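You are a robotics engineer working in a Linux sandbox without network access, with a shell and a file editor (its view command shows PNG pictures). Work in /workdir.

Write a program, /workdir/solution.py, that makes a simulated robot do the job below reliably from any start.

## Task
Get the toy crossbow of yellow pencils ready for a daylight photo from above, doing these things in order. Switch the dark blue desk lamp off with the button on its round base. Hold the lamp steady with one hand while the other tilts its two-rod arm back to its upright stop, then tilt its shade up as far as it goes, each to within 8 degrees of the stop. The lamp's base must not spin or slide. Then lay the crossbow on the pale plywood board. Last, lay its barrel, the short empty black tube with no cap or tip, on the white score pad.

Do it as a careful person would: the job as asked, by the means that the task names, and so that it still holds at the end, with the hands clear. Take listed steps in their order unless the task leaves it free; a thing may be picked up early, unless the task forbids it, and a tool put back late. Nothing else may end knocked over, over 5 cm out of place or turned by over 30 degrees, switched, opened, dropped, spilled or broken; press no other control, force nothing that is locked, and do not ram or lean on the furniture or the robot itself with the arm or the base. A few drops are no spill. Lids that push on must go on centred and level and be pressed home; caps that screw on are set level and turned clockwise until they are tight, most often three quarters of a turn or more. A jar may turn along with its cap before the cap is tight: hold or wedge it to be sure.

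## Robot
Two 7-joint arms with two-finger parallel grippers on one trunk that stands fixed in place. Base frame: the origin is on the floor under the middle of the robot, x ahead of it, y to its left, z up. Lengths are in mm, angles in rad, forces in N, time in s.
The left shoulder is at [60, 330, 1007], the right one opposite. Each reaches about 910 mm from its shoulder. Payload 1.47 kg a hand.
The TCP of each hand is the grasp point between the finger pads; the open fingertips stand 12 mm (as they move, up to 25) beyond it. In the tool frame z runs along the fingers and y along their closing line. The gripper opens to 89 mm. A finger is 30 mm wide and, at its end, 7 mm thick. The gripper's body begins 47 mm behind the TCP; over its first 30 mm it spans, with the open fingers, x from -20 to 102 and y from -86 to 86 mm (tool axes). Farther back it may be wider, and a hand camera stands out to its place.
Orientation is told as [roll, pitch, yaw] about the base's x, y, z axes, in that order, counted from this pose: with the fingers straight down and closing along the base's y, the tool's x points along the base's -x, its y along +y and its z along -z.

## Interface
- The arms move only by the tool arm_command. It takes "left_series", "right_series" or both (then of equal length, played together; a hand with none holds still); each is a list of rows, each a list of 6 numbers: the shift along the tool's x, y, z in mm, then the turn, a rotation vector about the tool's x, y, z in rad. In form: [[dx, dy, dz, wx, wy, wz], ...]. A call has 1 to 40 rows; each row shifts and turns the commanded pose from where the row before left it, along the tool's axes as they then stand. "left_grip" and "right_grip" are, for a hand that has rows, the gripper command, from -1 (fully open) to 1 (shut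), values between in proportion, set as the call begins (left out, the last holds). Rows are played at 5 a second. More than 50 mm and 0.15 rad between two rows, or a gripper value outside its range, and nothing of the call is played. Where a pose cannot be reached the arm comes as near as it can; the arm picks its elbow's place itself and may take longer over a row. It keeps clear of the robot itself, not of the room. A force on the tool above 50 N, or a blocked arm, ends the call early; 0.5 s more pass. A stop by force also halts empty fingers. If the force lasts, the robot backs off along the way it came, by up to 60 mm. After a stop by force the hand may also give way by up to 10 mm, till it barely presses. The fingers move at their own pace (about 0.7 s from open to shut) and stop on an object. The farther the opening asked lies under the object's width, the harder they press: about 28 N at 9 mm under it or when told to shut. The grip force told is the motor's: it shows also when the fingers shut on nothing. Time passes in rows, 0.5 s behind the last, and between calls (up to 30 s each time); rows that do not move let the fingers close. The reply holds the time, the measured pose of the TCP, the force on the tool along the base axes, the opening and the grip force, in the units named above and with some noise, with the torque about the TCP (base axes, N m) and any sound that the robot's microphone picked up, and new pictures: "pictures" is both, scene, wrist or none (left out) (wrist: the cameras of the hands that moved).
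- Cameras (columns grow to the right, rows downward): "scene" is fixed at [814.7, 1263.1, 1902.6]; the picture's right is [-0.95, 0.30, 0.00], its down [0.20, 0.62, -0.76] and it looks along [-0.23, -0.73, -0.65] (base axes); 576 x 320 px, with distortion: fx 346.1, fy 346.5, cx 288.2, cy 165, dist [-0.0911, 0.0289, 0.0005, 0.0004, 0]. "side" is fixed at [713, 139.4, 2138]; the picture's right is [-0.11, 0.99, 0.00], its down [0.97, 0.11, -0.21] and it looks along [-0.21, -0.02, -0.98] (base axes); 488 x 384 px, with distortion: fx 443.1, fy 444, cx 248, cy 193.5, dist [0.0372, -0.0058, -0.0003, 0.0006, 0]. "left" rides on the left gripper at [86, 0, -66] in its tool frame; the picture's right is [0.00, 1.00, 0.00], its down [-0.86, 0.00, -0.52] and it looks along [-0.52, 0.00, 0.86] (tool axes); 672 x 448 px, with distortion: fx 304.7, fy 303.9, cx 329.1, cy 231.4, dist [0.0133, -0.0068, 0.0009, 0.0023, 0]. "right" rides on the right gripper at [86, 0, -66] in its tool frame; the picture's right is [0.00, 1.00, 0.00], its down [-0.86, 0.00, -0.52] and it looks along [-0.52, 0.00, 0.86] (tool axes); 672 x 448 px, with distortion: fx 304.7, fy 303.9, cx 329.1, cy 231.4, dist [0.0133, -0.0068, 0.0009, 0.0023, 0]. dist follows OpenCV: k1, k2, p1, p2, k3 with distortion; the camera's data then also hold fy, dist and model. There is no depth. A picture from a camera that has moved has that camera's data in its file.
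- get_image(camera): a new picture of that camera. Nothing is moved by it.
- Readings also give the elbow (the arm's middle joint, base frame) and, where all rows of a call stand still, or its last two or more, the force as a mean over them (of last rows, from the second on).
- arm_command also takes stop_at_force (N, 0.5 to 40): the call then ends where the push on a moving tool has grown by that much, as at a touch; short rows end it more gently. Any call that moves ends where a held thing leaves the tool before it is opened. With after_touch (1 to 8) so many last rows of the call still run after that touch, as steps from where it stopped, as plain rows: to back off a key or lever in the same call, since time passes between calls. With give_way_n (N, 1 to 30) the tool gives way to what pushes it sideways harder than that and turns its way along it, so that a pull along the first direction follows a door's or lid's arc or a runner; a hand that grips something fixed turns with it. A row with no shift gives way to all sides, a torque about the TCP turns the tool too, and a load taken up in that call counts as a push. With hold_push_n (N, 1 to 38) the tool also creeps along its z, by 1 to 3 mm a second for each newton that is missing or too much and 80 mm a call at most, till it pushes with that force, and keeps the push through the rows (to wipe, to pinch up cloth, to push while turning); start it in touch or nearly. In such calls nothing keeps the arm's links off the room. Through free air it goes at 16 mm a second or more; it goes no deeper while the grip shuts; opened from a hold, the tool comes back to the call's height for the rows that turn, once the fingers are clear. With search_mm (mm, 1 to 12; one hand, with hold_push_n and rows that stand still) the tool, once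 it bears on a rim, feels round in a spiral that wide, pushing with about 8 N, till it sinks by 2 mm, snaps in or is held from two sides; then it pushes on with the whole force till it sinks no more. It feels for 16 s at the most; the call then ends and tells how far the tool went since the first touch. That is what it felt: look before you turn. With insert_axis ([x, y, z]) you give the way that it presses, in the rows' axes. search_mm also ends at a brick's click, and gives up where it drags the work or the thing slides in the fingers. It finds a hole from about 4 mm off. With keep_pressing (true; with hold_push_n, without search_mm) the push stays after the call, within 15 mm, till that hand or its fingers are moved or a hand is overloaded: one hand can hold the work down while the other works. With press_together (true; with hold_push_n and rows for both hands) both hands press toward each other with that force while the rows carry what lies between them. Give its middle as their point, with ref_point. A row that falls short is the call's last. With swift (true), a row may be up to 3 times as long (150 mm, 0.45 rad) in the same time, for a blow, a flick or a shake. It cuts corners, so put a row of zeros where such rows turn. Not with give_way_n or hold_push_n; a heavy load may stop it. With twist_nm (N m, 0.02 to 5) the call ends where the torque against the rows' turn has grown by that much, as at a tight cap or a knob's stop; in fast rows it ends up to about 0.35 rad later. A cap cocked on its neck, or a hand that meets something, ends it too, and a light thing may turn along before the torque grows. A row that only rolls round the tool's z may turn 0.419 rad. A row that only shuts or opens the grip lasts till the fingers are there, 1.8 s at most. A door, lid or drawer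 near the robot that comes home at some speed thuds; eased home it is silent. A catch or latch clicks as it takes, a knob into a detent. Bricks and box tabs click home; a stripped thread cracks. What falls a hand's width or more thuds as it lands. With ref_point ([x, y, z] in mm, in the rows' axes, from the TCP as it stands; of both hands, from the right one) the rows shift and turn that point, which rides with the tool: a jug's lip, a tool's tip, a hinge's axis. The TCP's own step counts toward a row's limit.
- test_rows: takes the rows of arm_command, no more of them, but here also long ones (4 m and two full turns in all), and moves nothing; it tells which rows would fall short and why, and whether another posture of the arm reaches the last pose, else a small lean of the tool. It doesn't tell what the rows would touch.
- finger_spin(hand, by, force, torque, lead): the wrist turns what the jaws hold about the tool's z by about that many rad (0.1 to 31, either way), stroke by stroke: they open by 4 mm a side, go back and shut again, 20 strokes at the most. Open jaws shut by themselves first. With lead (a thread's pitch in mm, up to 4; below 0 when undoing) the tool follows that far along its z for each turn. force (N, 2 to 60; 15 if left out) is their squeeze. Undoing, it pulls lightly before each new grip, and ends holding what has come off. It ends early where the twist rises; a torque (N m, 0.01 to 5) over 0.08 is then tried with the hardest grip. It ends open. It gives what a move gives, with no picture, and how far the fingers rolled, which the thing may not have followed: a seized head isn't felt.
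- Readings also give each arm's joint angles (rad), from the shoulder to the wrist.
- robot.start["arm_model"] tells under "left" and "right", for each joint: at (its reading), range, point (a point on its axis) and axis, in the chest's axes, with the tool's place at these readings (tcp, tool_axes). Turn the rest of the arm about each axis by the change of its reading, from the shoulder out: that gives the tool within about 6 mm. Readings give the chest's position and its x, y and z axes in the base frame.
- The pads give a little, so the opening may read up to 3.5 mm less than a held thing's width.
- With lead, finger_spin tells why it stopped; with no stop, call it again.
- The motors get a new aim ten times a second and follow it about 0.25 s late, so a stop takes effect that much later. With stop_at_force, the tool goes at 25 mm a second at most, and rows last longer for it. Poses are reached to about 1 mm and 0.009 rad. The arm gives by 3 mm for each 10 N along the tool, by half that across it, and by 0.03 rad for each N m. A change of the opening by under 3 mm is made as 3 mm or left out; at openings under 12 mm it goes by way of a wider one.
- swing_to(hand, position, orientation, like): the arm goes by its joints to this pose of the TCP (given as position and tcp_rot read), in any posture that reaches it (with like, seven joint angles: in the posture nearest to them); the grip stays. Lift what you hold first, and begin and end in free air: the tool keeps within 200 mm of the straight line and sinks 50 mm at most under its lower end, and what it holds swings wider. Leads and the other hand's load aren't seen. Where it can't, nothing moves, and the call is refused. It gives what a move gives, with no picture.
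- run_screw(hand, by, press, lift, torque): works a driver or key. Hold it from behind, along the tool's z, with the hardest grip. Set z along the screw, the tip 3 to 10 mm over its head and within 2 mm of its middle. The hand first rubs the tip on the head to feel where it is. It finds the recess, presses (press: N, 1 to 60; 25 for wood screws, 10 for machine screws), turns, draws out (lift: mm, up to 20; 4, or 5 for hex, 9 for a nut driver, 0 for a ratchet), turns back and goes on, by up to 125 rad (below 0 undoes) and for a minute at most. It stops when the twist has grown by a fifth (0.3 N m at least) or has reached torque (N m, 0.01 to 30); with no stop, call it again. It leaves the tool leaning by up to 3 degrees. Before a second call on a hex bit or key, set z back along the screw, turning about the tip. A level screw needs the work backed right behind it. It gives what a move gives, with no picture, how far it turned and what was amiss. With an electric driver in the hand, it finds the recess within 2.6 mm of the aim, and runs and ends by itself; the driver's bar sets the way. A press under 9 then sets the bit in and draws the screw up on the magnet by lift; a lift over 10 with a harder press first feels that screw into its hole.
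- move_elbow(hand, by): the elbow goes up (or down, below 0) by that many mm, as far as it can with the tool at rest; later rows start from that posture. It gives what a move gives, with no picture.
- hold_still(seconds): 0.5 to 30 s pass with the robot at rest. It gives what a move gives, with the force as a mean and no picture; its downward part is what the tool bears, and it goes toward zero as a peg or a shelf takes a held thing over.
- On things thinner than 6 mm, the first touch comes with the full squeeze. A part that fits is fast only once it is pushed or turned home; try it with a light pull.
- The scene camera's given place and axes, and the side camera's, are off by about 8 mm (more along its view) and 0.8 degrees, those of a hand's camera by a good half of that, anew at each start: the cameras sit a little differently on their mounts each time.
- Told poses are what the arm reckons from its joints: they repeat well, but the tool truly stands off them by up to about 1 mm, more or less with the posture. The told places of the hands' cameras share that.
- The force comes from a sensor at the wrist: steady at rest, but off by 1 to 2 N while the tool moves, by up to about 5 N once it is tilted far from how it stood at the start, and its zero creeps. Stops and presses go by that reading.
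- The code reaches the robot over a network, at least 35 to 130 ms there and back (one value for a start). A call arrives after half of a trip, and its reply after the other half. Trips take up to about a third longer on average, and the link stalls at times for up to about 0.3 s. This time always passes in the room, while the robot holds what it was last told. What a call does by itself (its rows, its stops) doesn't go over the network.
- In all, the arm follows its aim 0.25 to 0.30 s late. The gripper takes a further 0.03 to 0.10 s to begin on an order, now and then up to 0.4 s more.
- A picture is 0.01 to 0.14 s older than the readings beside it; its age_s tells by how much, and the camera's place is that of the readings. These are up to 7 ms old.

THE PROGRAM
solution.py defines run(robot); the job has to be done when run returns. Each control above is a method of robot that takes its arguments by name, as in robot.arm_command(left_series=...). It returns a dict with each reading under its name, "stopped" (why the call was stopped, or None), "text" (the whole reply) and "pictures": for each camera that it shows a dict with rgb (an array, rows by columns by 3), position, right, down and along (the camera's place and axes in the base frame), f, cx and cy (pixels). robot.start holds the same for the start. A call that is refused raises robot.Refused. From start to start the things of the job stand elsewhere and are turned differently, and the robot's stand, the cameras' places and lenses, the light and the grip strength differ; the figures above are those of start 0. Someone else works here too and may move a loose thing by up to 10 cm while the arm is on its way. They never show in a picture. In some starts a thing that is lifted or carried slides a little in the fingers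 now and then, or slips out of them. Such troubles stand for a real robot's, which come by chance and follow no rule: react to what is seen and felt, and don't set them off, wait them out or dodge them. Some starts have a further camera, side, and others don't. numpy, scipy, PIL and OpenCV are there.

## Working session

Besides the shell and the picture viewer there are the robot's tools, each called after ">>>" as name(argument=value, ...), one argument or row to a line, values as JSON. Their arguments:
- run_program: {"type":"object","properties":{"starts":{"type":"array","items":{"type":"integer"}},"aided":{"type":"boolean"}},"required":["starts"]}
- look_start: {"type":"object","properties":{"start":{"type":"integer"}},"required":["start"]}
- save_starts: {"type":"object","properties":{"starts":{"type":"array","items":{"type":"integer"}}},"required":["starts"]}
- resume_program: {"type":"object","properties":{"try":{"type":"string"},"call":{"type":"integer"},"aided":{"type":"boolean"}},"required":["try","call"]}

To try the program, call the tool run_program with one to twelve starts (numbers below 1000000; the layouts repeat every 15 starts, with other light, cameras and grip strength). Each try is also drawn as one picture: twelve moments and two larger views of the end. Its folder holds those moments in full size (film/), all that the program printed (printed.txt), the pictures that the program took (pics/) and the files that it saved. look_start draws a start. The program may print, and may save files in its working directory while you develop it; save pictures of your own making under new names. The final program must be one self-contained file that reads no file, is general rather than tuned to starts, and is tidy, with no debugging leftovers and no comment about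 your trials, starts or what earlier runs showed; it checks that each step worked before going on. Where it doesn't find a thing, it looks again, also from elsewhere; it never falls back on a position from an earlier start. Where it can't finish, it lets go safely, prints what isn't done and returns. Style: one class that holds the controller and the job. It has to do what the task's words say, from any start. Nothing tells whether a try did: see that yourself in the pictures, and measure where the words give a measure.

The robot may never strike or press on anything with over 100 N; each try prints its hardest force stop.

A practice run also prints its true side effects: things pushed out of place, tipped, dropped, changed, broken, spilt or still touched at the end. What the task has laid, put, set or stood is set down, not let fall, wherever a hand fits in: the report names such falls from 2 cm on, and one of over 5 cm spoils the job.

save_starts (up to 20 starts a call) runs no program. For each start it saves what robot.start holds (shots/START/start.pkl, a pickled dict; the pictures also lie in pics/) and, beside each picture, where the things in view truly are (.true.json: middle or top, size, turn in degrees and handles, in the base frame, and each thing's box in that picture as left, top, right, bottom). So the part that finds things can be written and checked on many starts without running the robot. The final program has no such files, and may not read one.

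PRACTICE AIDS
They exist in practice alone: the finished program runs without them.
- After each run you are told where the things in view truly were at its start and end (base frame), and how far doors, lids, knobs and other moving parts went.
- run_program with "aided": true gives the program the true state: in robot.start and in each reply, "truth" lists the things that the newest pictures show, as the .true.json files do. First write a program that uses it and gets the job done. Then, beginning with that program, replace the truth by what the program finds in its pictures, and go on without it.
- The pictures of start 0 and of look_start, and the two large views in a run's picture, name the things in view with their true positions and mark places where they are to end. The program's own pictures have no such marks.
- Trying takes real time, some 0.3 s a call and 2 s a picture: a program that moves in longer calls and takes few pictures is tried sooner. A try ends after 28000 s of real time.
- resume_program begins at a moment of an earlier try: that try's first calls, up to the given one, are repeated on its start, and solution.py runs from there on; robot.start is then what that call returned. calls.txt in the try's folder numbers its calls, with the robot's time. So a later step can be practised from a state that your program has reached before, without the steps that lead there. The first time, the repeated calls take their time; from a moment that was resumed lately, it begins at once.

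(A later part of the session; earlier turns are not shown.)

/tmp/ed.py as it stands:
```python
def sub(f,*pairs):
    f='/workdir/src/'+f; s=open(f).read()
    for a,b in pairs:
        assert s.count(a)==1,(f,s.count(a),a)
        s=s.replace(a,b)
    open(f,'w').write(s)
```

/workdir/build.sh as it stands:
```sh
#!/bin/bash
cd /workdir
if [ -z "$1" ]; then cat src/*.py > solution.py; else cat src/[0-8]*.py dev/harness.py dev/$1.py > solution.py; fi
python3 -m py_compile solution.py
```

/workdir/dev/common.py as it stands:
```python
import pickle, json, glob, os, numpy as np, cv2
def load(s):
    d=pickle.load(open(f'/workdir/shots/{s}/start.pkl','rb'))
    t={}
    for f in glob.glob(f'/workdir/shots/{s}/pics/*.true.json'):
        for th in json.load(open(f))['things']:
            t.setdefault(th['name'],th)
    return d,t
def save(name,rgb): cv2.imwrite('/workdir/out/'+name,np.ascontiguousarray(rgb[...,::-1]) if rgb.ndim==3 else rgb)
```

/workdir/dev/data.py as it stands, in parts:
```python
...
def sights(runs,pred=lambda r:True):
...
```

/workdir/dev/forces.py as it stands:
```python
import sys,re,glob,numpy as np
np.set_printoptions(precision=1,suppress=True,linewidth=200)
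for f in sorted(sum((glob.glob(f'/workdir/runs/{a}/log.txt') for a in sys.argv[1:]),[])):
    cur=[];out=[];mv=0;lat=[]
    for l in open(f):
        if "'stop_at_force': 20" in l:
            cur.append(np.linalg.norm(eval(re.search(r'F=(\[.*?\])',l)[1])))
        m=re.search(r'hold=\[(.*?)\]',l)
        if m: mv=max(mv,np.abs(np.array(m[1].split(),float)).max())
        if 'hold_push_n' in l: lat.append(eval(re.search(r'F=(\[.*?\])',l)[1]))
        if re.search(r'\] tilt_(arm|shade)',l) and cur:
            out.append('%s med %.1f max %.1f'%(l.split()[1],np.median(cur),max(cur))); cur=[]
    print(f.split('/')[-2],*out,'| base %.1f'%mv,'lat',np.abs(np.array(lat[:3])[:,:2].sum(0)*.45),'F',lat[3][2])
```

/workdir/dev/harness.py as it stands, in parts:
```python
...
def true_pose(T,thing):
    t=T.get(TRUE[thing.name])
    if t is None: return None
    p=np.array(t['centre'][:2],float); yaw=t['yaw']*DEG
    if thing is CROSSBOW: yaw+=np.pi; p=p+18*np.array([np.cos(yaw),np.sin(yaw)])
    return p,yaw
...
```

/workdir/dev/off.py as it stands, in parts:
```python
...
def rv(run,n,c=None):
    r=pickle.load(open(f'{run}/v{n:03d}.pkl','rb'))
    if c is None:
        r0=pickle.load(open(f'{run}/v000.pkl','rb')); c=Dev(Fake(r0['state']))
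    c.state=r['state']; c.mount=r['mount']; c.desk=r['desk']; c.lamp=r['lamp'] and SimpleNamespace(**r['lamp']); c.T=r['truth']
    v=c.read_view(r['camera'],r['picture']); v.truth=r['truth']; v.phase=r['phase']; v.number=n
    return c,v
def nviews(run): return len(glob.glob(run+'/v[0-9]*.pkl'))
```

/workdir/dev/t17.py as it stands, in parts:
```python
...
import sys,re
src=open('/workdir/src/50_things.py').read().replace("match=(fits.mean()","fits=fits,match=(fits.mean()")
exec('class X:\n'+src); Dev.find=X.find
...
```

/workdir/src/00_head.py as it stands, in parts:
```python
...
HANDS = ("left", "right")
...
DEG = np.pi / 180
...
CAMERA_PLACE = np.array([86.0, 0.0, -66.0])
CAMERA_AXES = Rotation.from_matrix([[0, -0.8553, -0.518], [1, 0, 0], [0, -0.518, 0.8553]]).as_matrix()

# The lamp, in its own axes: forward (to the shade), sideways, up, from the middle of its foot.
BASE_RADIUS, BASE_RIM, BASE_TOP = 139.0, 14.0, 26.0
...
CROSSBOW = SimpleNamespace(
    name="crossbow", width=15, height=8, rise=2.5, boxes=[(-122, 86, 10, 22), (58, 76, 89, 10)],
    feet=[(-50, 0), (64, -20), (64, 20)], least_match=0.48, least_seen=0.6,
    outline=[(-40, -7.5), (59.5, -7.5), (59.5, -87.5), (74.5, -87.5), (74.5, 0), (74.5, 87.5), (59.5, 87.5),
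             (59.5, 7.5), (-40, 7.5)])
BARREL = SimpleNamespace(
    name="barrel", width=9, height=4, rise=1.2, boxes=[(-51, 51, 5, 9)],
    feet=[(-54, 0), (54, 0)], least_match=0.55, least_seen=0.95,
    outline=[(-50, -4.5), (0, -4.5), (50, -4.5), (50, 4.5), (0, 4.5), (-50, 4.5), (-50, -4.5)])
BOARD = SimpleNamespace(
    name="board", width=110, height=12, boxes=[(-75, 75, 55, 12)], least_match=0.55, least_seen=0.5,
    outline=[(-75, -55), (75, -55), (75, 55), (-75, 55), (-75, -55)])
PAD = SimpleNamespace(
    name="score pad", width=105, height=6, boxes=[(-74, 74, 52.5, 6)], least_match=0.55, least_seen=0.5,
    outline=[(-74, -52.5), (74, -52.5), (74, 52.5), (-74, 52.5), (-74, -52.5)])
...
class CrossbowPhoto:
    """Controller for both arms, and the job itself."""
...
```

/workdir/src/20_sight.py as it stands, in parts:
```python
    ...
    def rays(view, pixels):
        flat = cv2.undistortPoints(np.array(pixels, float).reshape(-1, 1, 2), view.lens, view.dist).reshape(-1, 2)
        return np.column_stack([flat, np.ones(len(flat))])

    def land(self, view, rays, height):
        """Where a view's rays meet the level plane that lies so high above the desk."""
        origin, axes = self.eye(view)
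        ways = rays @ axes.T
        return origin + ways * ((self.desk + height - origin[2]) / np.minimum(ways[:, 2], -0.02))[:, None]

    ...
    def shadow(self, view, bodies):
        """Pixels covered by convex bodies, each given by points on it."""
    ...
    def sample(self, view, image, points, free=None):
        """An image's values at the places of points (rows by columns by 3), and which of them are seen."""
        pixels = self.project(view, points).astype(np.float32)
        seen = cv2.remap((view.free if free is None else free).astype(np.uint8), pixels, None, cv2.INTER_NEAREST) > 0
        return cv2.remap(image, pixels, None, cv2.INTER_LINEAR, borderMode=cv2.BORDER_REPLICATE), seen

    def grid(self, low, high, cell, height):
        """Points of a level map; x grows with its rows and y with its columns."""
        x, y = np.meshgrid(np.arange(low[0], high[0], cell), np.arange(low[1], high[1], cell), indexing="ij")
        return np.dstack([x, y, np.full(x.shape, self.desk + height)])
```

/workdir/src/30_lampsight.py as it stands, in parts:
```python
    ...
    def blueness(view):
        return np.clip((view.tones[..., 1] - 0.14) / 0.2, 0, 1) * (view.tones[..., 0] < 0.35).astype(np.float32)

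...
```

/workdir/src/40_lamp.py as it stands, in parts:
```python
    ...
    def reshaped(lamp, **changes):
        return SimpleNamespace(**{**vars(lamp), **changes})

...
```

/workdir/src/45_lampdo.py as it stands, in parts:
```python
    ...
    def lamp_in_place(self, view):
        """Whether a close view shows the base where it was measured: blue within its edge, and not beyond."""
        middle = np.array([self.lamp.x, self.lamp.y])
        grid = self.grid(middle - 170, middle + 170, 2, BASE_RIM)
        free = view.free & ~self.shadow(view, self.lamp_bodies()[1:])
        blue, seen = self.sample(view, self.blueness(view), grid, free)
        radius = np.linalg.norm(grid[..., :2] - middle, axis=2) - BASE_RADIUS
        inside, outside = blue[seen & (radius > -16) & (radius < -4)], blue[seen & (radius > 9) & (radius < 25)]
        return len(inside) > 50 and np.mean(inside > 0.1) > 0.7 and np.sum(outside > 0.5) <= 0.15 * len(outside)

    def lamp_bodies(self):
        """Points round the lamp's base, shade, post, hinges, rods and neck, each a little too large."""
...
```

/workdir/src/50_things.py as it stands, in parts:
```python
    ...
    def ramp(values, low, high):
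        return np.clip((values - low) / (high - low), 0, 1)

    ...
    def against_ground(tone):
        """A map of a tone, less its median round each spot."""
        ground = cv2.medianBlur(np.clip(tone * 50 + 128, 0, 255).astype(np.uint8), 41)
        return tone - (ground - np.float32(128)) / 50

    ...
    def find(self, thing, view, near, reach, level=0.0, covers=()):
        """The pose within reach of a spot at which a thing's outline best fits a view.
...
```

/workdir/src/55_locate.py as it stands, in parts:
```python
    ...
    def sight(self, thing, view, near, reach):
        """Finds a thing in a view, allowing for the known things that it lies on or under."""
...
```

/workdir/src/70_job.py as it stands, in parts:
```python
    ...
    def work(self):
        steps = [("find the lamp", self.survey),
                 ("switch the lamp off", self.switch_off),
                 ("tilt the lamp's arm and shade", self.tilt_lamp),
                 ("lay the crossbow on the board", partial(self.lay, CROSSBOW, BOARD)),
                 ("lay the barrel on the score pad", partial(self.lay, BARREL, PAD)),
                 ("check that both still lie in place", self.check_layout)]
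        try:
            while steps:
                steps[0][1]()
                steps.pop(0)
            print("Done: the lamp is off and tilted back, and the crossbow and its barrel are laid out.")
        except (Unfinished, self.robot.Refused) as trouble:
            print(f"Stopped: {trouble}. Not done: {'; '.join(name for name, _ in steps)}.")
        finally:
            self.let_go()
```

View /tmp/a.png

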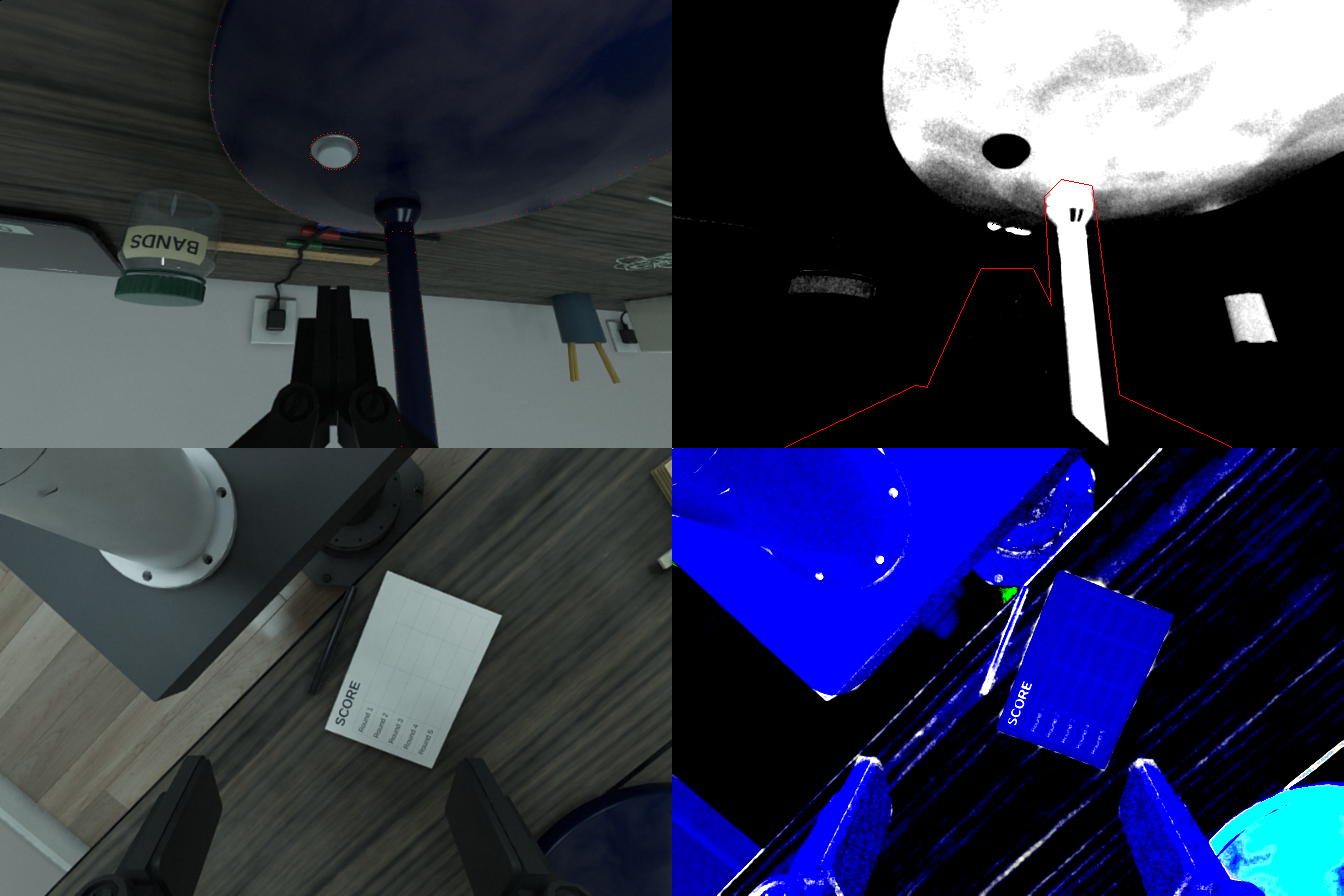

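```bash
cd /workdir && cat dev/t18.py | head -50; cat > dev/t20.py <<'E'
exec(open('/workdir/dev/off.py').read())
rows=[]
for run in sorted(glob.glob('runs/01[0-4]_*')):
    c=None
    for n in range(nviews(run)):
        r=pickle.load(open(f'{run}/v{n:03d}.pkl','rb'))
        if r['camera'] not in HANDS or r['state'][r['camera']+'_gripper_width']>3 : continue
        c,v=rv(run,n,c); out=[]; lamp=c.lamp
        for d,a in [(0,0)]+[(d,a) for d in(15,40) for a in range(0,360,60)]:
            c.lamp=c.reshaped(lamp,x=lamp.x+d*np.cos(a*DEG),y=lamp.y+d*np.sin(a*DEG))
            middle=np.array([c.lamp.x,c.lamp.y]); grid=c.grid(middle-170,middle+170,2,BASE_RIM)
            free=v.free&~c.shadow(v,c.lamp_bodies()[1:]); blue,seen=c.sample(v,c.blueness(v),grid,free)
            rad=np.linalg.norm(grid[...,:2]-middle,axis=2)-BASE_RADIUS
            ins,o=blue[seen&(rad>-16)&(rad<-4)],blue[seen&(rad>9)&(rad<25)]
            out.append((len(ins),np.mean(ins>.1) if len(ins) else 0,np.mean(o>.5) if len(o) else 0))
        rows.append(out)
R=np.array(rows); print(len(R)); print(np.sort(R[:,0,0])[:5],np.sort(R[:,0,1])[:10],np.sort(R[:,0,2])[-8:])
for t in(.7,.55,.45,.35):
    ok=(R[...,0]>50)&(R[...,1]>t)&(R[...,2]<=.15); print(t,ok[:,0].mean(),ok[:,1:7].mean(),ok[:,7:].mean())
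E
python3 dev/t20.py
```

```text
import pickle,numpy as np
np.set_printoptions(precision=2,suppress=True,linewidth=200)
D=[o for i in (0,1) for o in pickle.load(open(f'/workdir/out/fits{i}.pkl','rb'))]
for name in ('crossbow','board','score pad'):
  for w in (0,.25,.5):
    for need in (.6,.45):
        m=lambda o:(1-w)*o[3].mean()+w*o[3].min() if len(o[3])>1 else 0
        g=sorted([m(o) for o in D if o[0]==name and o[1]<20 and o[2]>need]); b=sorted([m(o) for o in D if o[0]==name and o[1]>=20 and o[2]>need])[::-1]
        print(name,w,need,len(g),np.array(g[:6]),'false',len(b),np.array(b[:6]))
58
[1153. 1157. 1164. 1173. 1202.] [0.57 0.9  0.93 0.93 0.93 0.94 0.95 0.95 0.95 0.96] [0.05 0.05 0.05 0.06 0.06 0.06 0.06 0.07]
0.7 0.9827586206896551 0.5919540229885057 0.0028735632183908046
0.55 1.0 0.7586206896551724 0.005747126436781609
0.45 1.0 0.7902298850574713 0.04885057471264368
0.35 1.0 0.7902298850574713 0.05172413793103448
```

```bash
cd /workdir && python3 - <<'E'
import sys; sys.path.insert(0,'/tmp')
from ed import sub
sub('45_lampdo.py',('np.mean(inside > 0.1) > 0.7 and','np.mean(inside > 0.1) > 0.45 and'))
E
cat > dev/t21.py <<'E'
exec(open('/workdir/dev/off.py').read())
part=int(sys.argv[1]); base=CrossbowPhoto.likeness
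def variant(k):
    def f(self,thing,tones):
        light, blue, red = np.moveaxis(tones, -1, 0)
        black, red = self.against_ground(6 * blue - light), self.against_ground(red)
        coloured = np.maximum(self.ramp(np.abs(red), 0.1, 0.2), self.ramp(blue, 0.35, 0.5))
        cold = self.ramp(ndimage.gaussian_filter(blue, 1), 0.025, 0.075)
        own = self.ramp(black, 0.3, 0.7) * cold * (1 - coloured)
        if k: own=cv2.morphologyEx(own,cv2.MORPH_CLOSE,np.ones((k,k)))
        seams = cv2.morphologyEx(own, cv2.MORPH_OPEN, np.ones((100, 1)), borderValue=0)
        seams = cv2.dilate(seams, np.ones((3, 3)))
        return np.maximum(own - 0.7 * seams, 0), np.maximum(own - seams, 2 * coloured)
    return f
out=[]
for run in sorted(glob.glob('runs/01[014]_*')+glob.glob('runs/013_start3[1]'))[part::2]:
    c=None; f=open(run+'/sights.pkl','rb'); calls=[]
    while True:
        try: calls.append(pickle.load(f))
        except EOFError: break
    for k in calls:
        if k['thing']!='barrel' or k['by']=='glimpses': continue
        c,v=rv(run,k['view'],c); TH={t.name:t for t in(CROSSBOW,BARREL,BOARD,PAD)}
        c.known={n:SimpleNamespace(**dict(x,thing=TH[n])) for n,x in k['known'].items()}
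        t=true_pose(c.T,BARREL); res=[]
        for kk in (0,3):
            CrossbowPhoto.likeness=variant(kk)
            s=CrossbowPhoto.sight(c,BARREL,v,k['near'],k['reach']); res.append((np.linalg.norm(s.place[:2]-t[0]),s.match,s.seen))
        out.append((run,k['view'],k['by'],res))
pickle.dump(out,open(f'out/bar{part}.pkl','wb'))
E
python3 dev/t21.py 0 & python3 dev/t21.py 1; wait; python3 - <<'E'
import pickle,numpy as np
np.set_printoptions(precision=2,suppress=True,linewidth=200)
D=[o for i in (0,1) for o in pickle.load(open(f'/workdir/out/bar{i}.pkl','rb'))]
for k in (0,1):
    g=sorted(o[3][k][1] for o in D if o[3][k][0]<8 and o[3][k][2]>.9); b=sorted((o[3][k][1] for o in D if o[3][k][0]>=8 and o[3][k][2]>.9),reverse=True)
    print(k,len(g),np.array(g[:14]),np.median(g),'false',len(b),np.array(b[:8]))
E
```

```text
0 111 [0.42 0.46 0.5  0.51 0.53 0.55 0.57 0.59 0.61 0.62 0.63 0.63 0.64 0.64] 0.8633797786853932 false 13 [0.42 0.35 0.29 0.29 0.28 0.28 0.28 0.27]
1 111 [0.55 0.55 0.55 0.58 0.59 0.59 0.61 0.61 0.61 0.62 0.63 0.63 0.63 0.65] 0.8657650947570801 false 14 [0.42 0.35 0.33 0.32 0.31 0.29 0.29 0.29]
```

```bash
cd /workdir && cat > dev/t22.py <<'E'
src=open('/workdir/dev/t21.py').read(); exec(src[:src.index('out=[]')])
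out=[]
for run in sorted(glob.glob('runs/01[0134]_*'))[part::2]:
    c=None
    for n in range(10,nviews(run)):
        c,v=rv(run,n,c)
        if v.phase!='lay': continue
        near=c.land(v,c.rays(v,[(329,190)]),0)[0]; t=true_pose(c.T,BARREL); res=[]
        if t is None or (np.linalg.norm(near[:2]-t[0])<150 and v.position[2]<1100): continue
        for kk in (0,3):
            CrossbowPhoto.likeness=variant(kk)
            s=c.find(BARREL,v,near,200); res.append((np.linalg.norm(s.place[:2]-t[0]),s.match,s.seen,*s.place[:2],s.yaw/DEG))
        out.append((run,n,v.position[2],res))
pickle.dump(out,open(f'out/barf{part}.pkl','wb'))
E
python3 dev/t22.py 0 & python3 dev/t22.py 1; wait; python3 - <<'E'
import pickle,numpy as np
np.set_printoptions(precision=2,suppress=True,linewidth=200)
D=[o for i in (0,1) for o in pickle.load(open(f'/workdir/out/barf{i}.pkl','rb'))]
for k in (0,1):
    b=sorted((o for o in D if o[3][k][0]>=12 and o[3][k][2]>.95),key=lambda o:-o[3][k][1]); print(k,len(D),len(b))
    for o in b[:8]: print('  ',o[0],o[1],round(o[2]),np.array(o[3][k]))
E
```

```text
0 374 160
   runs/013_start37 10 1019 [510.14   0.52   1.   613.44 497.61  90.  ]
   runs/011_start26 37 1180 [ 422.44    0.5     1.    546.28 -432.01    2.78]
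   runs/011_start22 20 1019 [511.09   0.5    1.   613.05 498.84  90.  ]
   runs/011_start26 36 1180 [ 239.64    0.5     1.    487.26 -254.03  176.11]
   runs/013_start35 45 1070 [ 517.91    0.49    1.    538.28 -304.16   -1.11]
   runs/014_start43 14 1021 [568.58   0.48   1.   267.49 496.28  93.15]
   runs/011_start25 56 1021 [220.17   0.47   1.   266.9  387.69  88.52]
   runs/010_start29 17 1020 [620.91   0.47   1.   564.74 445.89  90.  ]
1 374 160
   runs/013_start35 45 1070 [ 517.87    0.52    1.    537.9  -304.16   -1.48]
   runs/011_start26 36 1180 [ 239.64    0.52    1.    487.26 -254.03   -4.08]
   runs/011_start26 37 1180 [ 422.44    0.51    1.    546.28 -432.01    2.78]
   runs/011_start26 46 1180 [ 239.05    0.5     1.    486.88 -253.58  175.74]
   runs/011_start22 20 1019 [510.75   0.5    1.   613.05 498.47  90.  ]
   runs/011_start25 56 1021 [218.91   0.48   1.   266.53 386.19  87.96]
   runs/014_start38 28 1019 [ 419.3     0.48    0.97  217.65 -196.31   90.18]
   runs/011_start19 52 1021 [260.62   0.46   1.   268.95 456.04  91.85]
```

```bash
cd /workdir && python3 - <<'E'
import sys; sys.path.insert(0,'/tmp')
from ed import sub
sub('50_things.py',('''            own = self.ramp(black, 0.3, 0.7) * cold * (1 - coloured)
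''','''            own = cv2.morphologyEx(self.ramp(black, 0.3, 0.7) * cold * (1 - coloured), cv2.MORPH_CLOSE, np.ones((3, 3)))
'''))
E
awk 'length>120' src/*.py; grep -l Stopped runs/011_*/log.txt; ./build.sh ex8
```

```text
runs/011_start16/log.txt
runs/011_start26/log.txt
```

>>> run_program(
  starts=[19,22,25,26,48,53],
  aided=true,
)

```text
start 19: the program ran to its end; ended at 522 s after 272 calls; force stops 0; side effects: none; picture: runs/015_start19/film.png
truly, at the start (base frame, mm): lamp button middle [710.0, 210.0, 779.0], slid to -0.0 (shut 0.0, open 3.0); desk lamp middle [700.0, 280.0, 863.0], turned -90.0 degrees; lamp arm middle [694.0, 280.0, 1061.0], turned to 15.3 degrees (shut -25.0, open 35.0); lamp head middle [511.0, 281.0, 1161.0], turned to 0.0 degrees (shut -50.0, open 25.0); pencil crossbow middle [678.0, 597.0, 760.0], turned -90.0 degrees; plywood board middle [353.0, 601.0, 756.0], turned -46.0 degrees; pen barrel middle [414.0, -43.0, 754.0], turned 120.0 degrees; score pad middle [351.0, 210.0, 753.0], turned -43.0 degrees
truly, at the end (base frame, mm): lamp button middle [710.0, 210.0, 779.0], slid to -0.0 (shut 0.0, open 3.0); desk lamp middle [700.0, 280.0, 863.0], turned -90.0 degrees; lamp arm middle [775.0, 280.0, 1080.0], turned to -25.0 degrees (shut -25.0, open 35.0); lamp head middle [777.0, 281.0, 1323.0], turned to -50.0 degrees (shut -50.0, open 25.0); pencil crossbow middle [363.0, 588.0, 772.0], turned -45.0 degrees; plywood board middle [353.0, 601.0, 756.0], turned -46.0 degrees; pen barrel middle [352.0, 210.0, 760.0], turned 137.0 degrees; score pad middle [351.0, 210.0, 753.0], turned -43.0 degrees
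truly, parts that move: lamp button slides from 0 (shut) to 3 (open) mm: -0 at the start, -0 to 2.2 on the way, -0 at the end; lamp arm turns from -25 (shut) to 35 (open) degrees: 15.3 at the start, -25 to 15.8 on the way, -25 at the end; lamp head turns from -50 (shut) to 25 (open) degrees: 0 at the start, -50 to 0.5 on the way, -50 at the end; clothes peg trigger turns from 0 (shut) to 19 (open) degrees: -0 at the start, -0 to -0 on the way, -0 at the end; spring balance hook slides from 0 (shut) to 62 (open) mm: 0 at the start, 0 to 0 on the way, 0 at the end
    swi l t=522 p=[129.4, 637.9, 1180.0] F=[-0.3, 0.3, -0.5] w=88.8    dq=0.05
Done: the lamp is off and tilted back, and the crossbow and its barrel are laid out.

start 22: the program ran to its end; ended at 439 s after 229 calls; force stops 0; side effects: none; picture: runs/015_start22/film.png
truly, at the start (base frame, mm): lamp button middle [710.0, 210.0, 779.0], slid to -0.0 (shut 0.0, open 3.0); desk lamp middle [700.0, 280.0, 863.0], turned -90.0 degrees; lamp arm middle [694.0, 280.0, 1061.0], turned to 15.3 degrees (shut -25.0, open 35.0); lamp head middle [511.0, 281.0, 1161.0], turned to 0.0 degrees (shut -50.0, open 25.0); pencil crossbow middle [678.0, 597.0, 760.0], turned -90.0 degrees; plywood board middle [463.0, 614.0, 756.0], turned -64.0 degrees; pen barrel middle [390.0, 39.0, 754.0], turned 124.0 degrees; score pad middle [328.0, 208.0, 753.0], turned -96.0 degrees
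truly, at the end (base frame, mm): lamp button middle [710.0, 210.0, 779.0], slid to -0.0 (shut 0.0, open 3.0); desk lamp middle [700.0, 280.0, 863.0], turned -90.0 degrees; lamp arm middle [775.0, 280.0, 1080.0], turned to -25.0 degrees (shut -25.0, open 35.0); lamp head middle [777.0, 281.0, 1323.0], turned to -50.0 degrees (shut -50.0, open 25.0); pencil crossbow middle [469.0, 600.0, 772.0], turned -63.0 degrees; plywood board middle [463.0, 614.0, 756.0], turned -64.0 degrees; pen barrel middle [328.0, 208.0, 760.0], turned 86.0 degrees; score pad middle [328.0, 208.0, 753.0], turned -96.0 degrees
truly, parts that move: lamp button slides from 0 (shut) to 3 (open) mm: -0 at the start, -0 to 1.1 on the way, -0 at the end; lamp arm turns from -25 (shut) to 35 (open) degrees: 15.3 at the start, -25 to 15.8 on the way, -25 at the end; lamp head turns from -50 (shut) to 25 (open) degrees: 0 at the start, -50 to 0.4 on the way, -50 at the end; clothes peg trigger turns from 0 (shut) to 19 (open) degrees: -0 at the start, -0 to -0 on the way, -0 at the end; spring balance hook slides from 0 (shut) to 62 (open) mm: 0 at the start, 0 to 0 on the way, 0 at the end
    swi l t=439 p=[129.0, 638.2, 1181.4] F=[-0.4, 0.2, 0.2] w=88.8    dq=0.05
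Done: the lamp is off and tilted back, and the crossbow and its barrel are laid out.

start 25: the program ran to its end; ended at 494 s after 248 calls; force stops 0; side effects: none; picture: runs/015_start25/film.png
truly, at the start (base frame, mm): lamp button middle [710.0, 110.0, 779.0], slid to -0.0 (shut 0.0, open 3.0); desk lamp middle [700.0, 180.0, 863.0], turned -90.0 degrees; lamp arm middle [694.0, 180.0, 1061.0], turned to 15.3 degrees (shut -25.0, open 35.0); lamp head middle [511.0, 181.0, 1161.0], turned to 0.0 degrees (shut -50.0, open 25.0); pencil crossbow middle [678.0, 497.0, 760.0], turned -90.0 degrees; plywood board middle [383.0, 516.0, 756.0], turned -124.0 degrees; pen barrel middle [279.0, -241.0, 754.0], turned -95.0 degrees; score pad middle [349.0, 180.0, 753.0], turned 60.0 degrees
truly, at the end (base frame, mm): lamp button middle [710.0, 110.0, 779.0], slid to -0.0 (shut 0.0, open 3.0); desk lamp middle [700.0, 180.0, 863.0], turned -90.0 degrees; lamp arm middle [775.0, 180.0, 1080.0], turned to -25.0 degrees (shut -25.0, open 35.0); lamp head middle [777.0, 181.0, 1323.0], turned to -50.0 degrees (shut -50.0, open 25.0); pencil crossbow middle [373.0, 501.0, 772.0], turned -122.0 degrees; plywood board middle [383.0, 516.0, 756.0], turned -124.0 degrees; pen barrel middle [346.0, 178.0, 760.0], turned -120.0 degrees; score pad middle [349.0, 180.0, 753.0], turned 60.0 degrees
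truly, parts that move: lamp button slides from 0 (shut) to 3 (open) mm: -0 at the start, -0 to 1.7 on the way, -0 at the end; lamp arm turns from -25 (shut) to 35 (open) degrees: 15.3 at the start, -25 to 15.8 on the way, -25 at the end; lamp head turns from -50 (shut) to 25 (open) degrees: 0 at the start, -50 to 0.3 on the way, -50 at the end; clothes peg trigger turns from 0 (shut) to 19 (open) degrees: -0 at the start, -0 to -0 on the way, -0 at the end; spring balance hook slides from 0 (shut) to 62 (open) mm: 0 at the start, 0 to 0 on the way, 0 at the end
    swi l t=494 p=[129.8, 638.4, 1180.4] F=[0.3, 0.6, 0.5] w=88.9    dq=0.06
Done: the lamp is off and tilted back, and the crossbow and its barrel are laid out.

start 26: the program ran to its end; ended at 475 s after 244 calls; force stops 0; side effects: none; picture: runs/015_start26/film.png
truly, at the start (base frame, mm): lamp button middle [660.0, 160.0, 779.0], slid to -0.0 (shut 0.0, open 3.0); desk lamp middle [650.0, 230.0, 863.0], turned -90.0 degrees; lamp arm middle [644.0, 230.0, 1061.0], turned to 15.3 degrees (shut -25.0, open 35.0); lamp head middle [461.0, 231.0, 1161.0], turned to 0.0 degrees (shut -50.0, open 25.0); pencil crossbow middle [628.0, 547.0, 760.0], turned -90.0 degrees; plywood board middle [380.0, 551.0, 756.0], turned -111.0 degrees; pen barrel middle [348.0, -59.0, 754.0], turned 53.0 degrees; score pad middle [295.0, 165.0, 753.0], turned 123.0 degrees
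truly, at the end (base frame, mm): lamp button middle [660.0, 160.0, 779.0], slid to -0.0 (shut 0.0, open 3.0); desk lamp middle [650.0, 230.0, 863.0], turned -90.0 degrees; lamp arm middle [725.0, 230.0, 1080.0], turned to -25.0 degrees (shut -25.0, open 35.0); lamp head middle [727.0, 231.0, 1323.0], turned to -50.0 degrees (shut -50.0, open 25.0); pencil crossbow middle [376.0, 541.0, 772.0], turned -109.0 degrees; plywood board middle [380.0, 551.0, 756.0], turned -111.0 degrees; pen barrel middle [296.0, 163.0, 760.0], turned 122.0 degrees; score pad middle [295.0, 165.0, 753.0], turned 123.0 degrees
truly, parts that move: lamp button slides from 0 (shut) to 3 (open) mm: -0 at the start, -0 to 1 on the way, -0 at the end; lamp arm turns from -25 (shut) to 35 (open) degrees: 15.3 at the start, -25 to 15.8 on the way, -25 at the end; lamp head turns from -50 (shut) to 25 (open) degrees: 0 at the start, -50 to 0.5 on the way, -50 at the end; clothes peg trigger turns from 0 (shut) to 19 (open) degrees: -0 at the start, -0 to -0 on the way, -0 at the end; spring balance hook slides from 0 (shut) to 62 (open) mm: 0 at the start, 0 to 0 on the way, 0 at the end
    swi l t=475 p=[128.4, 639.2, 1180.7] F=[-0.3, 0.0, 0.2] w=88.5    dq=0.00
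Done: the lamp is off and tilted back, and the crossbow and its barrel are laid out.

start 48: the program ran to its end; ended at 499 s after 260 calls; force stops 0; side effects: none; picture: runs/015_start48/film.png
truly, at the start (base frame, mm): lamp button middle [660.0, 260.0, 779.0], slid to -0.0 (shut 0.0, open 3.0); desk lamp middle [650.0, 330.0, 863.0], turned -90.0 degrees; lamp arm middle [644.0, 330.0, 1061.0], turned to 15.3 degrees (shut -25.0, open 35.0); lamp head middle [461.0, 331.0, 1161.0], turned to 0.0 degrees (shut -50.0, open 25.0); pencil crossbow middle [628.0, 647.0, 760.0], turned -90.0 degrees; plywood board middle [401.0, 695.0, 756.0], turned 102.0 degrees; pen barrel middle [486.0, 113.0, 754.0], turned -150.0 degrees; score pad middle [394.0, 465.0, 753.0], turned -117.0 degrees
truly, at the end (base frame, mm): lamp button middle [660.0, 260.0, 779.0], slid to -0.0 (shut 0.0, open 3.0); desk lamp middle [650.0, 330.0, 863.0], turned -90.0 degrees; lamp arm middle [725.0, 330.0, 1080.0], turned to -25.0 degrees (shut -25.0, open 35.0); lamp head middle [727.0, 331.0, 1323.0], turned to -50.0 degrees (shut -50.0, open 25.0); pencil crossbow middle [403.0, 679.0, 772.0], turned -76.0 degrees; plywood board middle [401.0, 695.0, 756.0], turned 102.0 degrees; pen barrel middle [397.0, 466.0, 760.0], turned -118.0 degrees; score pad middle [394.0, 465.0, 753.0], turned -117.0 degrees
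truly, parts that move: lamp button slides from 0 (shut) to 3 (open) mm: -0 at the start, -0 to 0.8 on the way, -0 at the end; lamp arm turns from -25 (shut) to 35 (open) degrees: 15.3 at the start, -25 to 15.8 on the way, -25 at the end; lamp head turns from -50 (shut) to 25 (open) degrees: 0 at the start, -50 to 0.9 on the way, -50 at the end; clothes peg trigger turns from 0 (shut) to 19 (open) degrees: -0 at the start, -0 to -0 on the way, -0 at the end; spring balance hook slides from 0 (shut) to 62 (open) mm: 0 at the start, 0 to 0 on the way, 0 at the end; kitchen scale tare button slides from 0 (shut) to 2 (open) mm: -0 at the start, -0 to -0 on the way, -0 at the end
    swi l t=498 p=[128.5, 637.9, 1180.7] F=[0.3, 0.3, 0.0] w=88.8    dq=0.04
Done: the lamp is off and tilted back, and the crossbow and its barrel are laid out.

start 53: the program ran to its end; ended at 478 s after 250 calls; force stops 0; side effects: none; picture: runs/015_start53/film.png
truly, at the start (base frame, mm): lamp button middle [660.0, -340.0, 779.0], slid to -0.0 (shut 0.0, open 3.0); desk lamp middle [650.0, -270.0, 863.0], turned -90.0 degrees; lamp arm middle [644.0, -270.0, 1061.0], turned to 15.3 degrees (shut -25.0, open 35.0); lamp head middle [461.0, -269.0, 1161.0], turned to 0.0 degrees (shut -50.0, open 25.0); pencil crossbow middle [628.0, 47.0, 760.0], turned -90.0 degrees; plywood board middle [385.0, 45.0, 756.0], turned 85.0 degrees; pen barrel middle [331.0, -600.0, 754.0], turned -97.0 degrees; score pad middle [305.0, -276.0, 753.0], turned 114.0 degrees
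truly, at the end (base frame, mm): lamp button middle [660.0, -340.0, 779.0], slid to -0.0 (shut 0.0, open 3.0); desk lamp middle [650.0, -270.0, 863.0], turned -90.0 degrees; lamp arm middle [725.0, -270.0, 1080.0], turned to -25.0 degrees (shut -25.0, open 35.0); lamp head middle [727.0, -269.0, 1323.0], turned to -50.0 degrees (shut -50.0, open 25.0); pencil crossbow middle [380.0, 29.0, 772.0], turned -95.0 degrees; plywood board middle [385.0, 45.0, 756.0], turned 85.0 degrees; pen barrel middle [314.0, -276.0, 760.0], turned -66.0 degrees; score pad middle [305.0, -276.0, 753.0], turned 114.0 degrees
truly, parts that move: lamp button slides from 0 (shut) to 3 (open) mm: -0 at the start, -0 to 1.6 on the way, -0 at the end; lamp arm turns from -25 (shut) to 35 (open) degrees: 15.3 at the start, -25 to 15.8 on the way, -25 at the end; lamp head turns from -50 (shut) to 25 (open) degrees: 0 at the start, -50 to 0.6 on the way, -50 at the end; spring balance hook slides from 0 (shut) to 62 (open) mm: 0 at the start, 0 to 0 on the way, 0 at the end; clothes peg trigger turns from 0 (shut) to 19 (open) degrees: -0 at the start, -0 to -0 on the way, -0 at the end; red target paddle turns from 0 (shut) to 92 (open) degrees: -0 at the start, -0 to -0 on the way, -0 at the end; blue target paddle turns from 0 (shut) to 92 (open) degrees: -0 at the start, -0 to -0 on the way, -0 at the end; clothes peg lever turns from 0 (shut) to 19 (open) degrees: -0 at the start, -0 to -0 on the way, -0 at the end
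    swi r t=478 p=[128.3, -638.3, 1181.0] F=[-0.1, 0.3, 0.3] w=88.8    dq=0.02
Done: the lamp is off and tilted back, and the crossbow and its barrel are laid out.
```

```bash
cd /workdir && for f in runs/015_*/log.txt runs/014_*/log.txt; do echo $f $(grep -c "heard: click" $f) $(grep "dimming" $f | awk '{printf "%.2f ",$NF}') $(grep -c "hold_lamp" $f) $(grep -c "out of reach\|blocked\|50 N" $f) $(grep "FAULT" $f | awk '{print $3}' | tr '\n' ' '); done; python3 dev/forces.py '015_*'; grep -h "find_lamp" runs/015_*/log.txt | awk -F'match' '{print $2}' | tail -18
```

```text
runs/015_start19/log.txt 1 0.61 1 0 belief drop belief belief drop belief
runs/015_start22/log.txt 1 0.61 1 0 belief drop belief belief drop belief
runs/015_start25/log.txt 1 0.63 1 0 belief drop belief belief drop belief
runs/015_start26/log.txt 1 0.64 1 0 belief drop belief belief drop belief
runs/015_start48/log.txt 1 0.63 1 0 belief drop belief belief drop belief
runs/015_start53/log.txt 1 0.66 1 0 belief drop belief belief drop belief
runs/014_start31/log.txt 1 0.63 0 0 beside beside
runs/014_start32/log.txt 1 0.62 0 0 beside beside
runs/014_start35/log.txt 1 0.62 0 0 beside beside
runs/014_start38/log.txt 1 0.66 0 0 beside beside
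runs/014_start41/log.txt 1 0.64 0 0 beside beside
runs/014_start43/log.txt 1 0.63 0 0 beside beside
015_start19 tilt_arm med 5.0 max 7.9 tilt_shade med 7.0 max 12.1 | base 0.2 lat [6.3 6.7] F 25.0
015_start22 tilt_arm med 9.0 max 17.9 tilt_shade med 13.7 max 19.8 | base 0.9 lat [5.1 6.5] F 24.7
015_start25 tilt_arm med 5.5 max 11.9 tilt_shade med 10.5 max 14.7 | base 0.3 lat [6.6 5.5] F 24.0
015_start26 tilt_arm med 6.7 max 11.8 tilt_shade med 9.1 max 15.3 | base 0.0 lat [6.2 6.3] F 24.9
015_start48 tilt_arm med 5.7 max 7.7 tilt_shade med 4.8 max 14.6 | base 0.1 lat [5.5 7.3] F 25.0
015_start53 tilt_arm med 8.5 max 15.0 tilt_shade med 7.0 max 14.8 | base 0.1 lat [5.5 7.9] F 24.5
 0.56 | err 1.5 -7.1 yaw -0.2 lean -1.2 bend -0.5
 0.81 | err 1.1 -1.5 yaw -0.5 lean 0.3 bend -0.9
 0.79 | err 0.4 -1.3 yaw 0.1 lean 0.3 bend -0.8
 0.40 | err -1.7 -2.5 yaw -0.5 lean 1.8 bend -9.0
 0.78 | err -0.1 1.9 yaw 0.0 lean -0.2 bend 0.4
 0.80 | err -0.3 3.4 yaw -0.5 lean 0.1 bend 1.6
 0.52 | err -0.8 2.1 yaw -0.2 lean 0.3 bend -1.5
 0.80 | err -0.4 -1.0 yaw 0.1 lean -0.0 bend 0.3
 0.75 | err -1.0 0.5 yaw -0.3 lean 0.0 bend 3.0
 0.44 | err -2.1 2.1 yaw 2.4 lean -2.5 bend 4.8
 0.80 | err -1.5 1.2 yaw 0.1 lean -0.2 bend 0.7
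 0.76 | err -1.5 2.0 yaw -0.7 lean -0.1 bend 0.8
 0.50 | err -3.1 -1.3 yaw 0.1 lean -0.7 bend 3.1
 0.80 | err -0.8 0.9 yaw 0.0 lean -0.0 bend -0.1
 0.73 | err -1.4 1.9 yaw -0.6 lean 0.3 bend -0.3
 0.45 | err -3.2 -8.4 yaw -0.6 lean -0.3 bend -0.1
 0.79 | err -1.4 -0.6 yaw 0.1 lean 0.1 bend -0.0
 0.76 | err -0.7 0.1 yaw 0.3 lean 0.2 bend -2.8
```

>>> run_program(
  starts=[16,303],
  aided=true,
)

```text
start 16: the program ran to its end; ended at 521 s after 258 calls; force stops 0; side effects: none; picture: runs/016_start16/film.png
truly, at the start (base frame, mm): lamp button middle [660.0, 260.0, 779.0], slid to -0.0 (shut 0.0, open 3.0); desk lamp middle [650.0, 330.0, 863.0], turned -90.0 degrees; lamp arm middle [644.0, 330.0, 1061.0], turned to 15.3 degrees (shut -25.0, open 35.0); lamp head middle [461.0, 331.0, 1161.0], turned to 0.0 degrees (shut -50.0, open 25.0); pencil crossbow middle [628.0, 647.0, 760.0], turned -90.0 degrees; plywood board middle [391.0, 586.0, 756.0], turned -22.0 degrees; pen barrel middle [342.0, 38.0, 754.0], turned -59.0 degrees; score pad middle [300.0, 395.0, 753.0], turned 132.0 degrees
truly, at the end (base frame, mm): lamp button middle [660.0, 260.0, 779.0], slid to -0.0 (shut 0.0, open 3.0); desk lamp middle [650.0, 330.0, 863.0], turned -90.0 degrees; lamp arm middle [725.0, 330.0, 1080.0], turned to -25.0 degrees (shut -25.0, open 35.0); lamp head middle [727.0, 331.0, 1323.0], turned to -50.0 degrees (shut -50.0, open 25.0); pencil crossbow middle [405.0, 577.0, 772.0], turned -21.0 degrees; plywood board middle [391.0, 586.0, 756.0], turned -22.0 degrees; pen barrel middle [305.0, 398.0, 760.0], turned -48.0 degrees; score pad middle [300.0, 395.0, 753.0], turned 132.0 degrees
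truly, parts that move: lamp button slides from 0 (shut) to 3 (open) mm: -0 at the start, -0 to 1.3 on the way, -0 at the end; lamp arm turns from -25 (shut) to 35 (open) degrees: 15.3 at the start, -25 to 15.8 on the way, -25 at the end; lamp head turns from -50 (shut) to 25 (open) degrees: 0 at the start, -50 to 0.6 on the way, -50 at the end; clothes peg trigger turns from 0 (shut) to 19 (open) degrees: -0 at the start, -0 to -0 on the way, -0 at the end; spring balance hook slides from 0 (shut) to 62 (open) mm: 0 at the start, 0 to 0 on the way, 0 at the end; kitchen scale tare button slides from 0 (shut) to 2 (open) mm: -0 at the start, -0 to -0 on the way, -0 at the end
    swi l t=521 p=[129.6, 638.0, 1181.0] F=[0.3, -0.3, 1.2] w=88.8    dq=0.04
Done: the lamp is off and tilted back, and the crossbow and its barrel are laid out.

start 303: the program ran to its end; ended at 503 s after 246 calls; force stops 0; side effects: none; picture: runs/016_start303/film.png
truly, at the start (base frame, mm): lamp button middle [660.0, 260.0, 779.0], slid to -0.0 (shut 0.0, open 3.0); desk lamp middle [650.0, 330.0, 863.0], turned -90.0 degrees; lamp arm middle [644.0, 330.0, 1061.0], turned to 15.3 degrees (shut -25.0, open 35.0); lamp head middle [461.0, 331.0, 1161.0], turned to 0.0 degrees (shut -50.0, open 25.0); pencil crossbow middle [628.0, 647.0, 760.0], turned -90.0 degrees; plywood board middle [401.0, 695.0, 756.0], turned 102.0 degrees; pen barrel middle [486.0, 113.0, 754.0], turned -150.0 degrees; score pad middle [394.0, 465.0, 753.0], turned -117.0 degrees
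truly, at the end (base frame, mm): lamp button middle [660.0, 260.0, 779.0], slid to -0.0 (shut 0.0, open 3.0); desk lamp middle [650.0, 330.0, 863.0], turned -90.0 degrees; lamp arm middle [725.0, 330.0, 1080.0], turned to -25.0 degrees (shut -25.0, open 35.0); lamp head middle [727.0, 331.0, 1323.0], turned to -50.0 degrees (shut -50.0, open 25.0); pencil crossbow middle [401.0, 683.0, 772.0], turned -75.0 degrees; plywood board middle [401.0, 695.0, 756.0], turned 102.0 degrees; pen barrel middle [393.0, 467.0, 760.0], turned -117.0 degrees; score pad middle [394.0, 465.0, 753.0], turned -117.0 degrees
truly, parts that move: lamp button slides from 0 (shut) to 3 (open) mm: -0 at the start, -0 to 0.6 on the way, -0 at the end; lamp arm turns from -25 (shut) to 35 (open) degrees: 15.3 at the start, -25 to 15.8 on the way, -25 at the end; lamp head turns from -50 (shut) to 25 (open) degrees: 0 at the start, -50 to 0.7 on the way, -50 at the end; clothes peg trigger turns from 0 (shut) to 19 (open) degrees: -0 at the start, -0 to -0 on the way, -0 at the end; spring balance hook slides from 0 (shut) to 62 (open) mm: 0 at the start, 0 to 0 on the way, 0 at the end; kitchen scale tare button slides from 0 (shut) to 2 (open) mm: -0 at the start, -0 to -0 on the way, -0 at the end
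    swi l t=503 p=[129.3, 638.2, 1180.6] F=[0.3, 0.0, -0.2] w=88.8    dq=0.05
Done: the lamp is off and tilted back, and the crossbow and its barrel are laid out.
```

```bash
cd /workdir && ./build.sh && python3 - <<'E'
import ast,re
s=open('solution.py').read(); t=ast.parse(s)
names=[n.id for n in ast.walk(t) if isinstance(n,ast.Name) and isinstance(n.ctx,ast.Load)]; attrs=[n.attr for n in ast.walk(t) if isinstance(n,ast.Attribute)]
for n in t.body:
    if isinstance(n,(ast.Import,ast.ImportFrom)):
        for a in n.names:
            if (a.asname or a.name) not in names: print('unused import',a.name)
    if isinstance(n,ast.Assign):
        for x in ast.walk(n.targets[0]):
            if isinstance(x,ast.Name) and x.id not in names: print('unused const',x.id)
    if isinstance(n,ast.ClassDef):
        print('class',n.name,len(n.body))
        for m in n.body:
            if isinstance(m,ast.FunctionDef):
                if m.name not in attrs and m.name!='__init__': print('unused method',m.name)
                st={x.id for x in ast.walk(m) if isinstance(x,ast.Name) and isinstance(x.ctx,ast.Store)}|{a.arg for a in m.args.args}
                ld={x.id for x in ast.walk(m) if isinstance(x,ast.Name) and isinstance(x.ctx,ast.Load)}
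                if st-ld-{'_','self'}: print('unused local',m.name,st-ld-{'_','self'})
print(len(s.splitlines()),'lines; longest',max(map(len,s.splitlines())))
print([l for l in s.splitlines() if re.search(r'open\(|pickle|truth|debug|TODO|\bstart \d|print\(',l)])
E
sed -n '/def hold_lamp/,/def release_lamp/p;/def tilt_once/,/# ---/p' solution.py; grep -c "heard: click" runs/016_*/log.txt; grep "dimming\|hold_lamp" runs/016_*/log.txt
```

```text
unused const CAMERA_AXES
class Unfinished 1
class CrossbowPhoto 113
1310 lines; longest 120
['            print(f"The lamp\'s base does not stand as it did: it is {slid:.0f} mm from its first place, or turned.")', '                print(f"A hand could not get clear: {refusal}")', '            print("Done: the lamp is off and tilted back, and the crossbow and its barrel are laid out.")', '            print(f"Stopped: {trouble}. Not done: {\'; \'.join(name for name, _ in steps)}.")']
    def hold_lamp(self, hand):
        """Presses down the front of the base, which would lift as the lamp is pushed back."""
        plan = self.reach_base(hand, HOLD_SPOT)
        if plan is None:
            return False
        rest = self.force(hand)
        if not self.touch(hand, -UP * 18):
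            self.glide(hand, plan.way[:1])
            return False
        return any(self.bear_down(hand, HOLD_FORCE - less, rest) for less in (0, 3, 6))

    def bear_down(self, hand, push, rest):
        """Builds up a lasting push. The arm gives and would drag the base, so the aim follows any sideways force."""
        self.hold = SimpleNamespace(hand=hand, eased=np.zeros(3))
        for share in (0.4, 0.7, 1.0, 1.0):
            ease = (self.force(hand) - rest) * (0.45, 0.45, 0)
            self.hold.eased += ease
            if self.shift(hand, ease, step=2, rest=8, hold_push_n=push * share, keep_pressing=True,
                          insert_axis=(-UP @ self.aim[hand][1]).tolist()):
                self.hold.eased = np.zeros(3)
                return False
        self.hold.place = self.pose(hand)[0]
        return self.force(hand)[2] - rest[2] > 0.7 * push

    def release_lamp(self):
    def tilt_once(self, tilter, holder):
        """One hand holds the base while the other tilts the arm and then the shade; pictures tell the outcome."""
        if self.hold_lamp(holder) and (self.lamp.lean < ARM_STOP + 4 * DEG or self.tilt_arm(tilter)):
            self.tilt_shade(tilter)
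        self.park(tilter)
        self.release_lamp()
        views = []
        for hand in (holder, tilter):
            views += self.look_at_lamp(hand)
            self.park(hand)
        self.measure_lamp(views)

    def tilt_lamp(self):
        """Tilts until both hinges are seen at their stops; where a round gains nothing, the hands change places."""
        first, hands = self.reshaped(self.lamp), self.by_nearness(self.lamp.y)
        for slack in np.array([4, 4, 5, 5, 6, 6]) * DEG:
            before = self.lamp.lean + self.lamp.bend
            self.tilt_once(*hands)
            if self.lamp.lean < ARM_STOP + slack and self.lamp.bend < SHADE_STOP + slack + DEG:
                break
            if self.lamp.lean + self.lamp.bend > before - 3 * DEG:
                hands.reverse()
        else:
            raise Unfinished("the lamp's arm and shade are not both at their stops")
        slid = np.hypot(self.lamp.x - first.x, self.lamp.y - first.y)
        if slid > 10 or np.cos(self.lamp.yaw - first.yaw) < np.cos(5 * DEG):
            print(f"The lamp's base does not stand as it did: it is {slid:.0f} mm from its first place, or turned.")

    # ------------------------------------------------------------------ loose things: finding
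runs/016_start16/log.txt:1
runs/016_start303/log.txt:1
runs/016_start16/log.txt:[82] dimming -> 0.6306725535541773
runs/016_start16/log.txt:[114] hold_lamp right -> True
runs/016_start303/log.txt:[84] dimming -> 0.6365939783863723
runs/016_start303/log.txt:[114] hold_lamp right -> True
```

```bash
cd /workdir && python3 - <<'E'
import sys; sys.path.insert(0,'/tmp')
from ed import sub
sub('00_head.py',('CAMERA_AXES = Rotation.from_matrix([[0, -0.8553, -0.518], [1, 0, 0], [0, -0.518, 0.8553]]).as_matrix()\n',''))
sub('70_job.py',('except (Unfinished, self.robot.Refused) as trouble:','except (Unfinished, self.robot.Refused, ValueError, cv2.error) as trouble:'))
import random; random.seed(5)
print([random.randrange(100,60000)*15+L for L in list(range(15))+[1,3,8,9,2,5,6,10,14]])
E
./build.sh && grep -c "class Dev\|pickle" solution.py; md5sum solution.py; cp solution.py final_v1.py
```

```text
[613830, 252601, 730697, 353943, 783199, 680240, 828741, 728842, 642473, 522549, 30010, 827606, 459237, 764308, 246329, 639466, 52473, 887123, 155694, 112787, 366980, 462606, 855220, 243899]
0
1cbcc5b6f56ab5fe0937ee4713cd738e  solution.py
```

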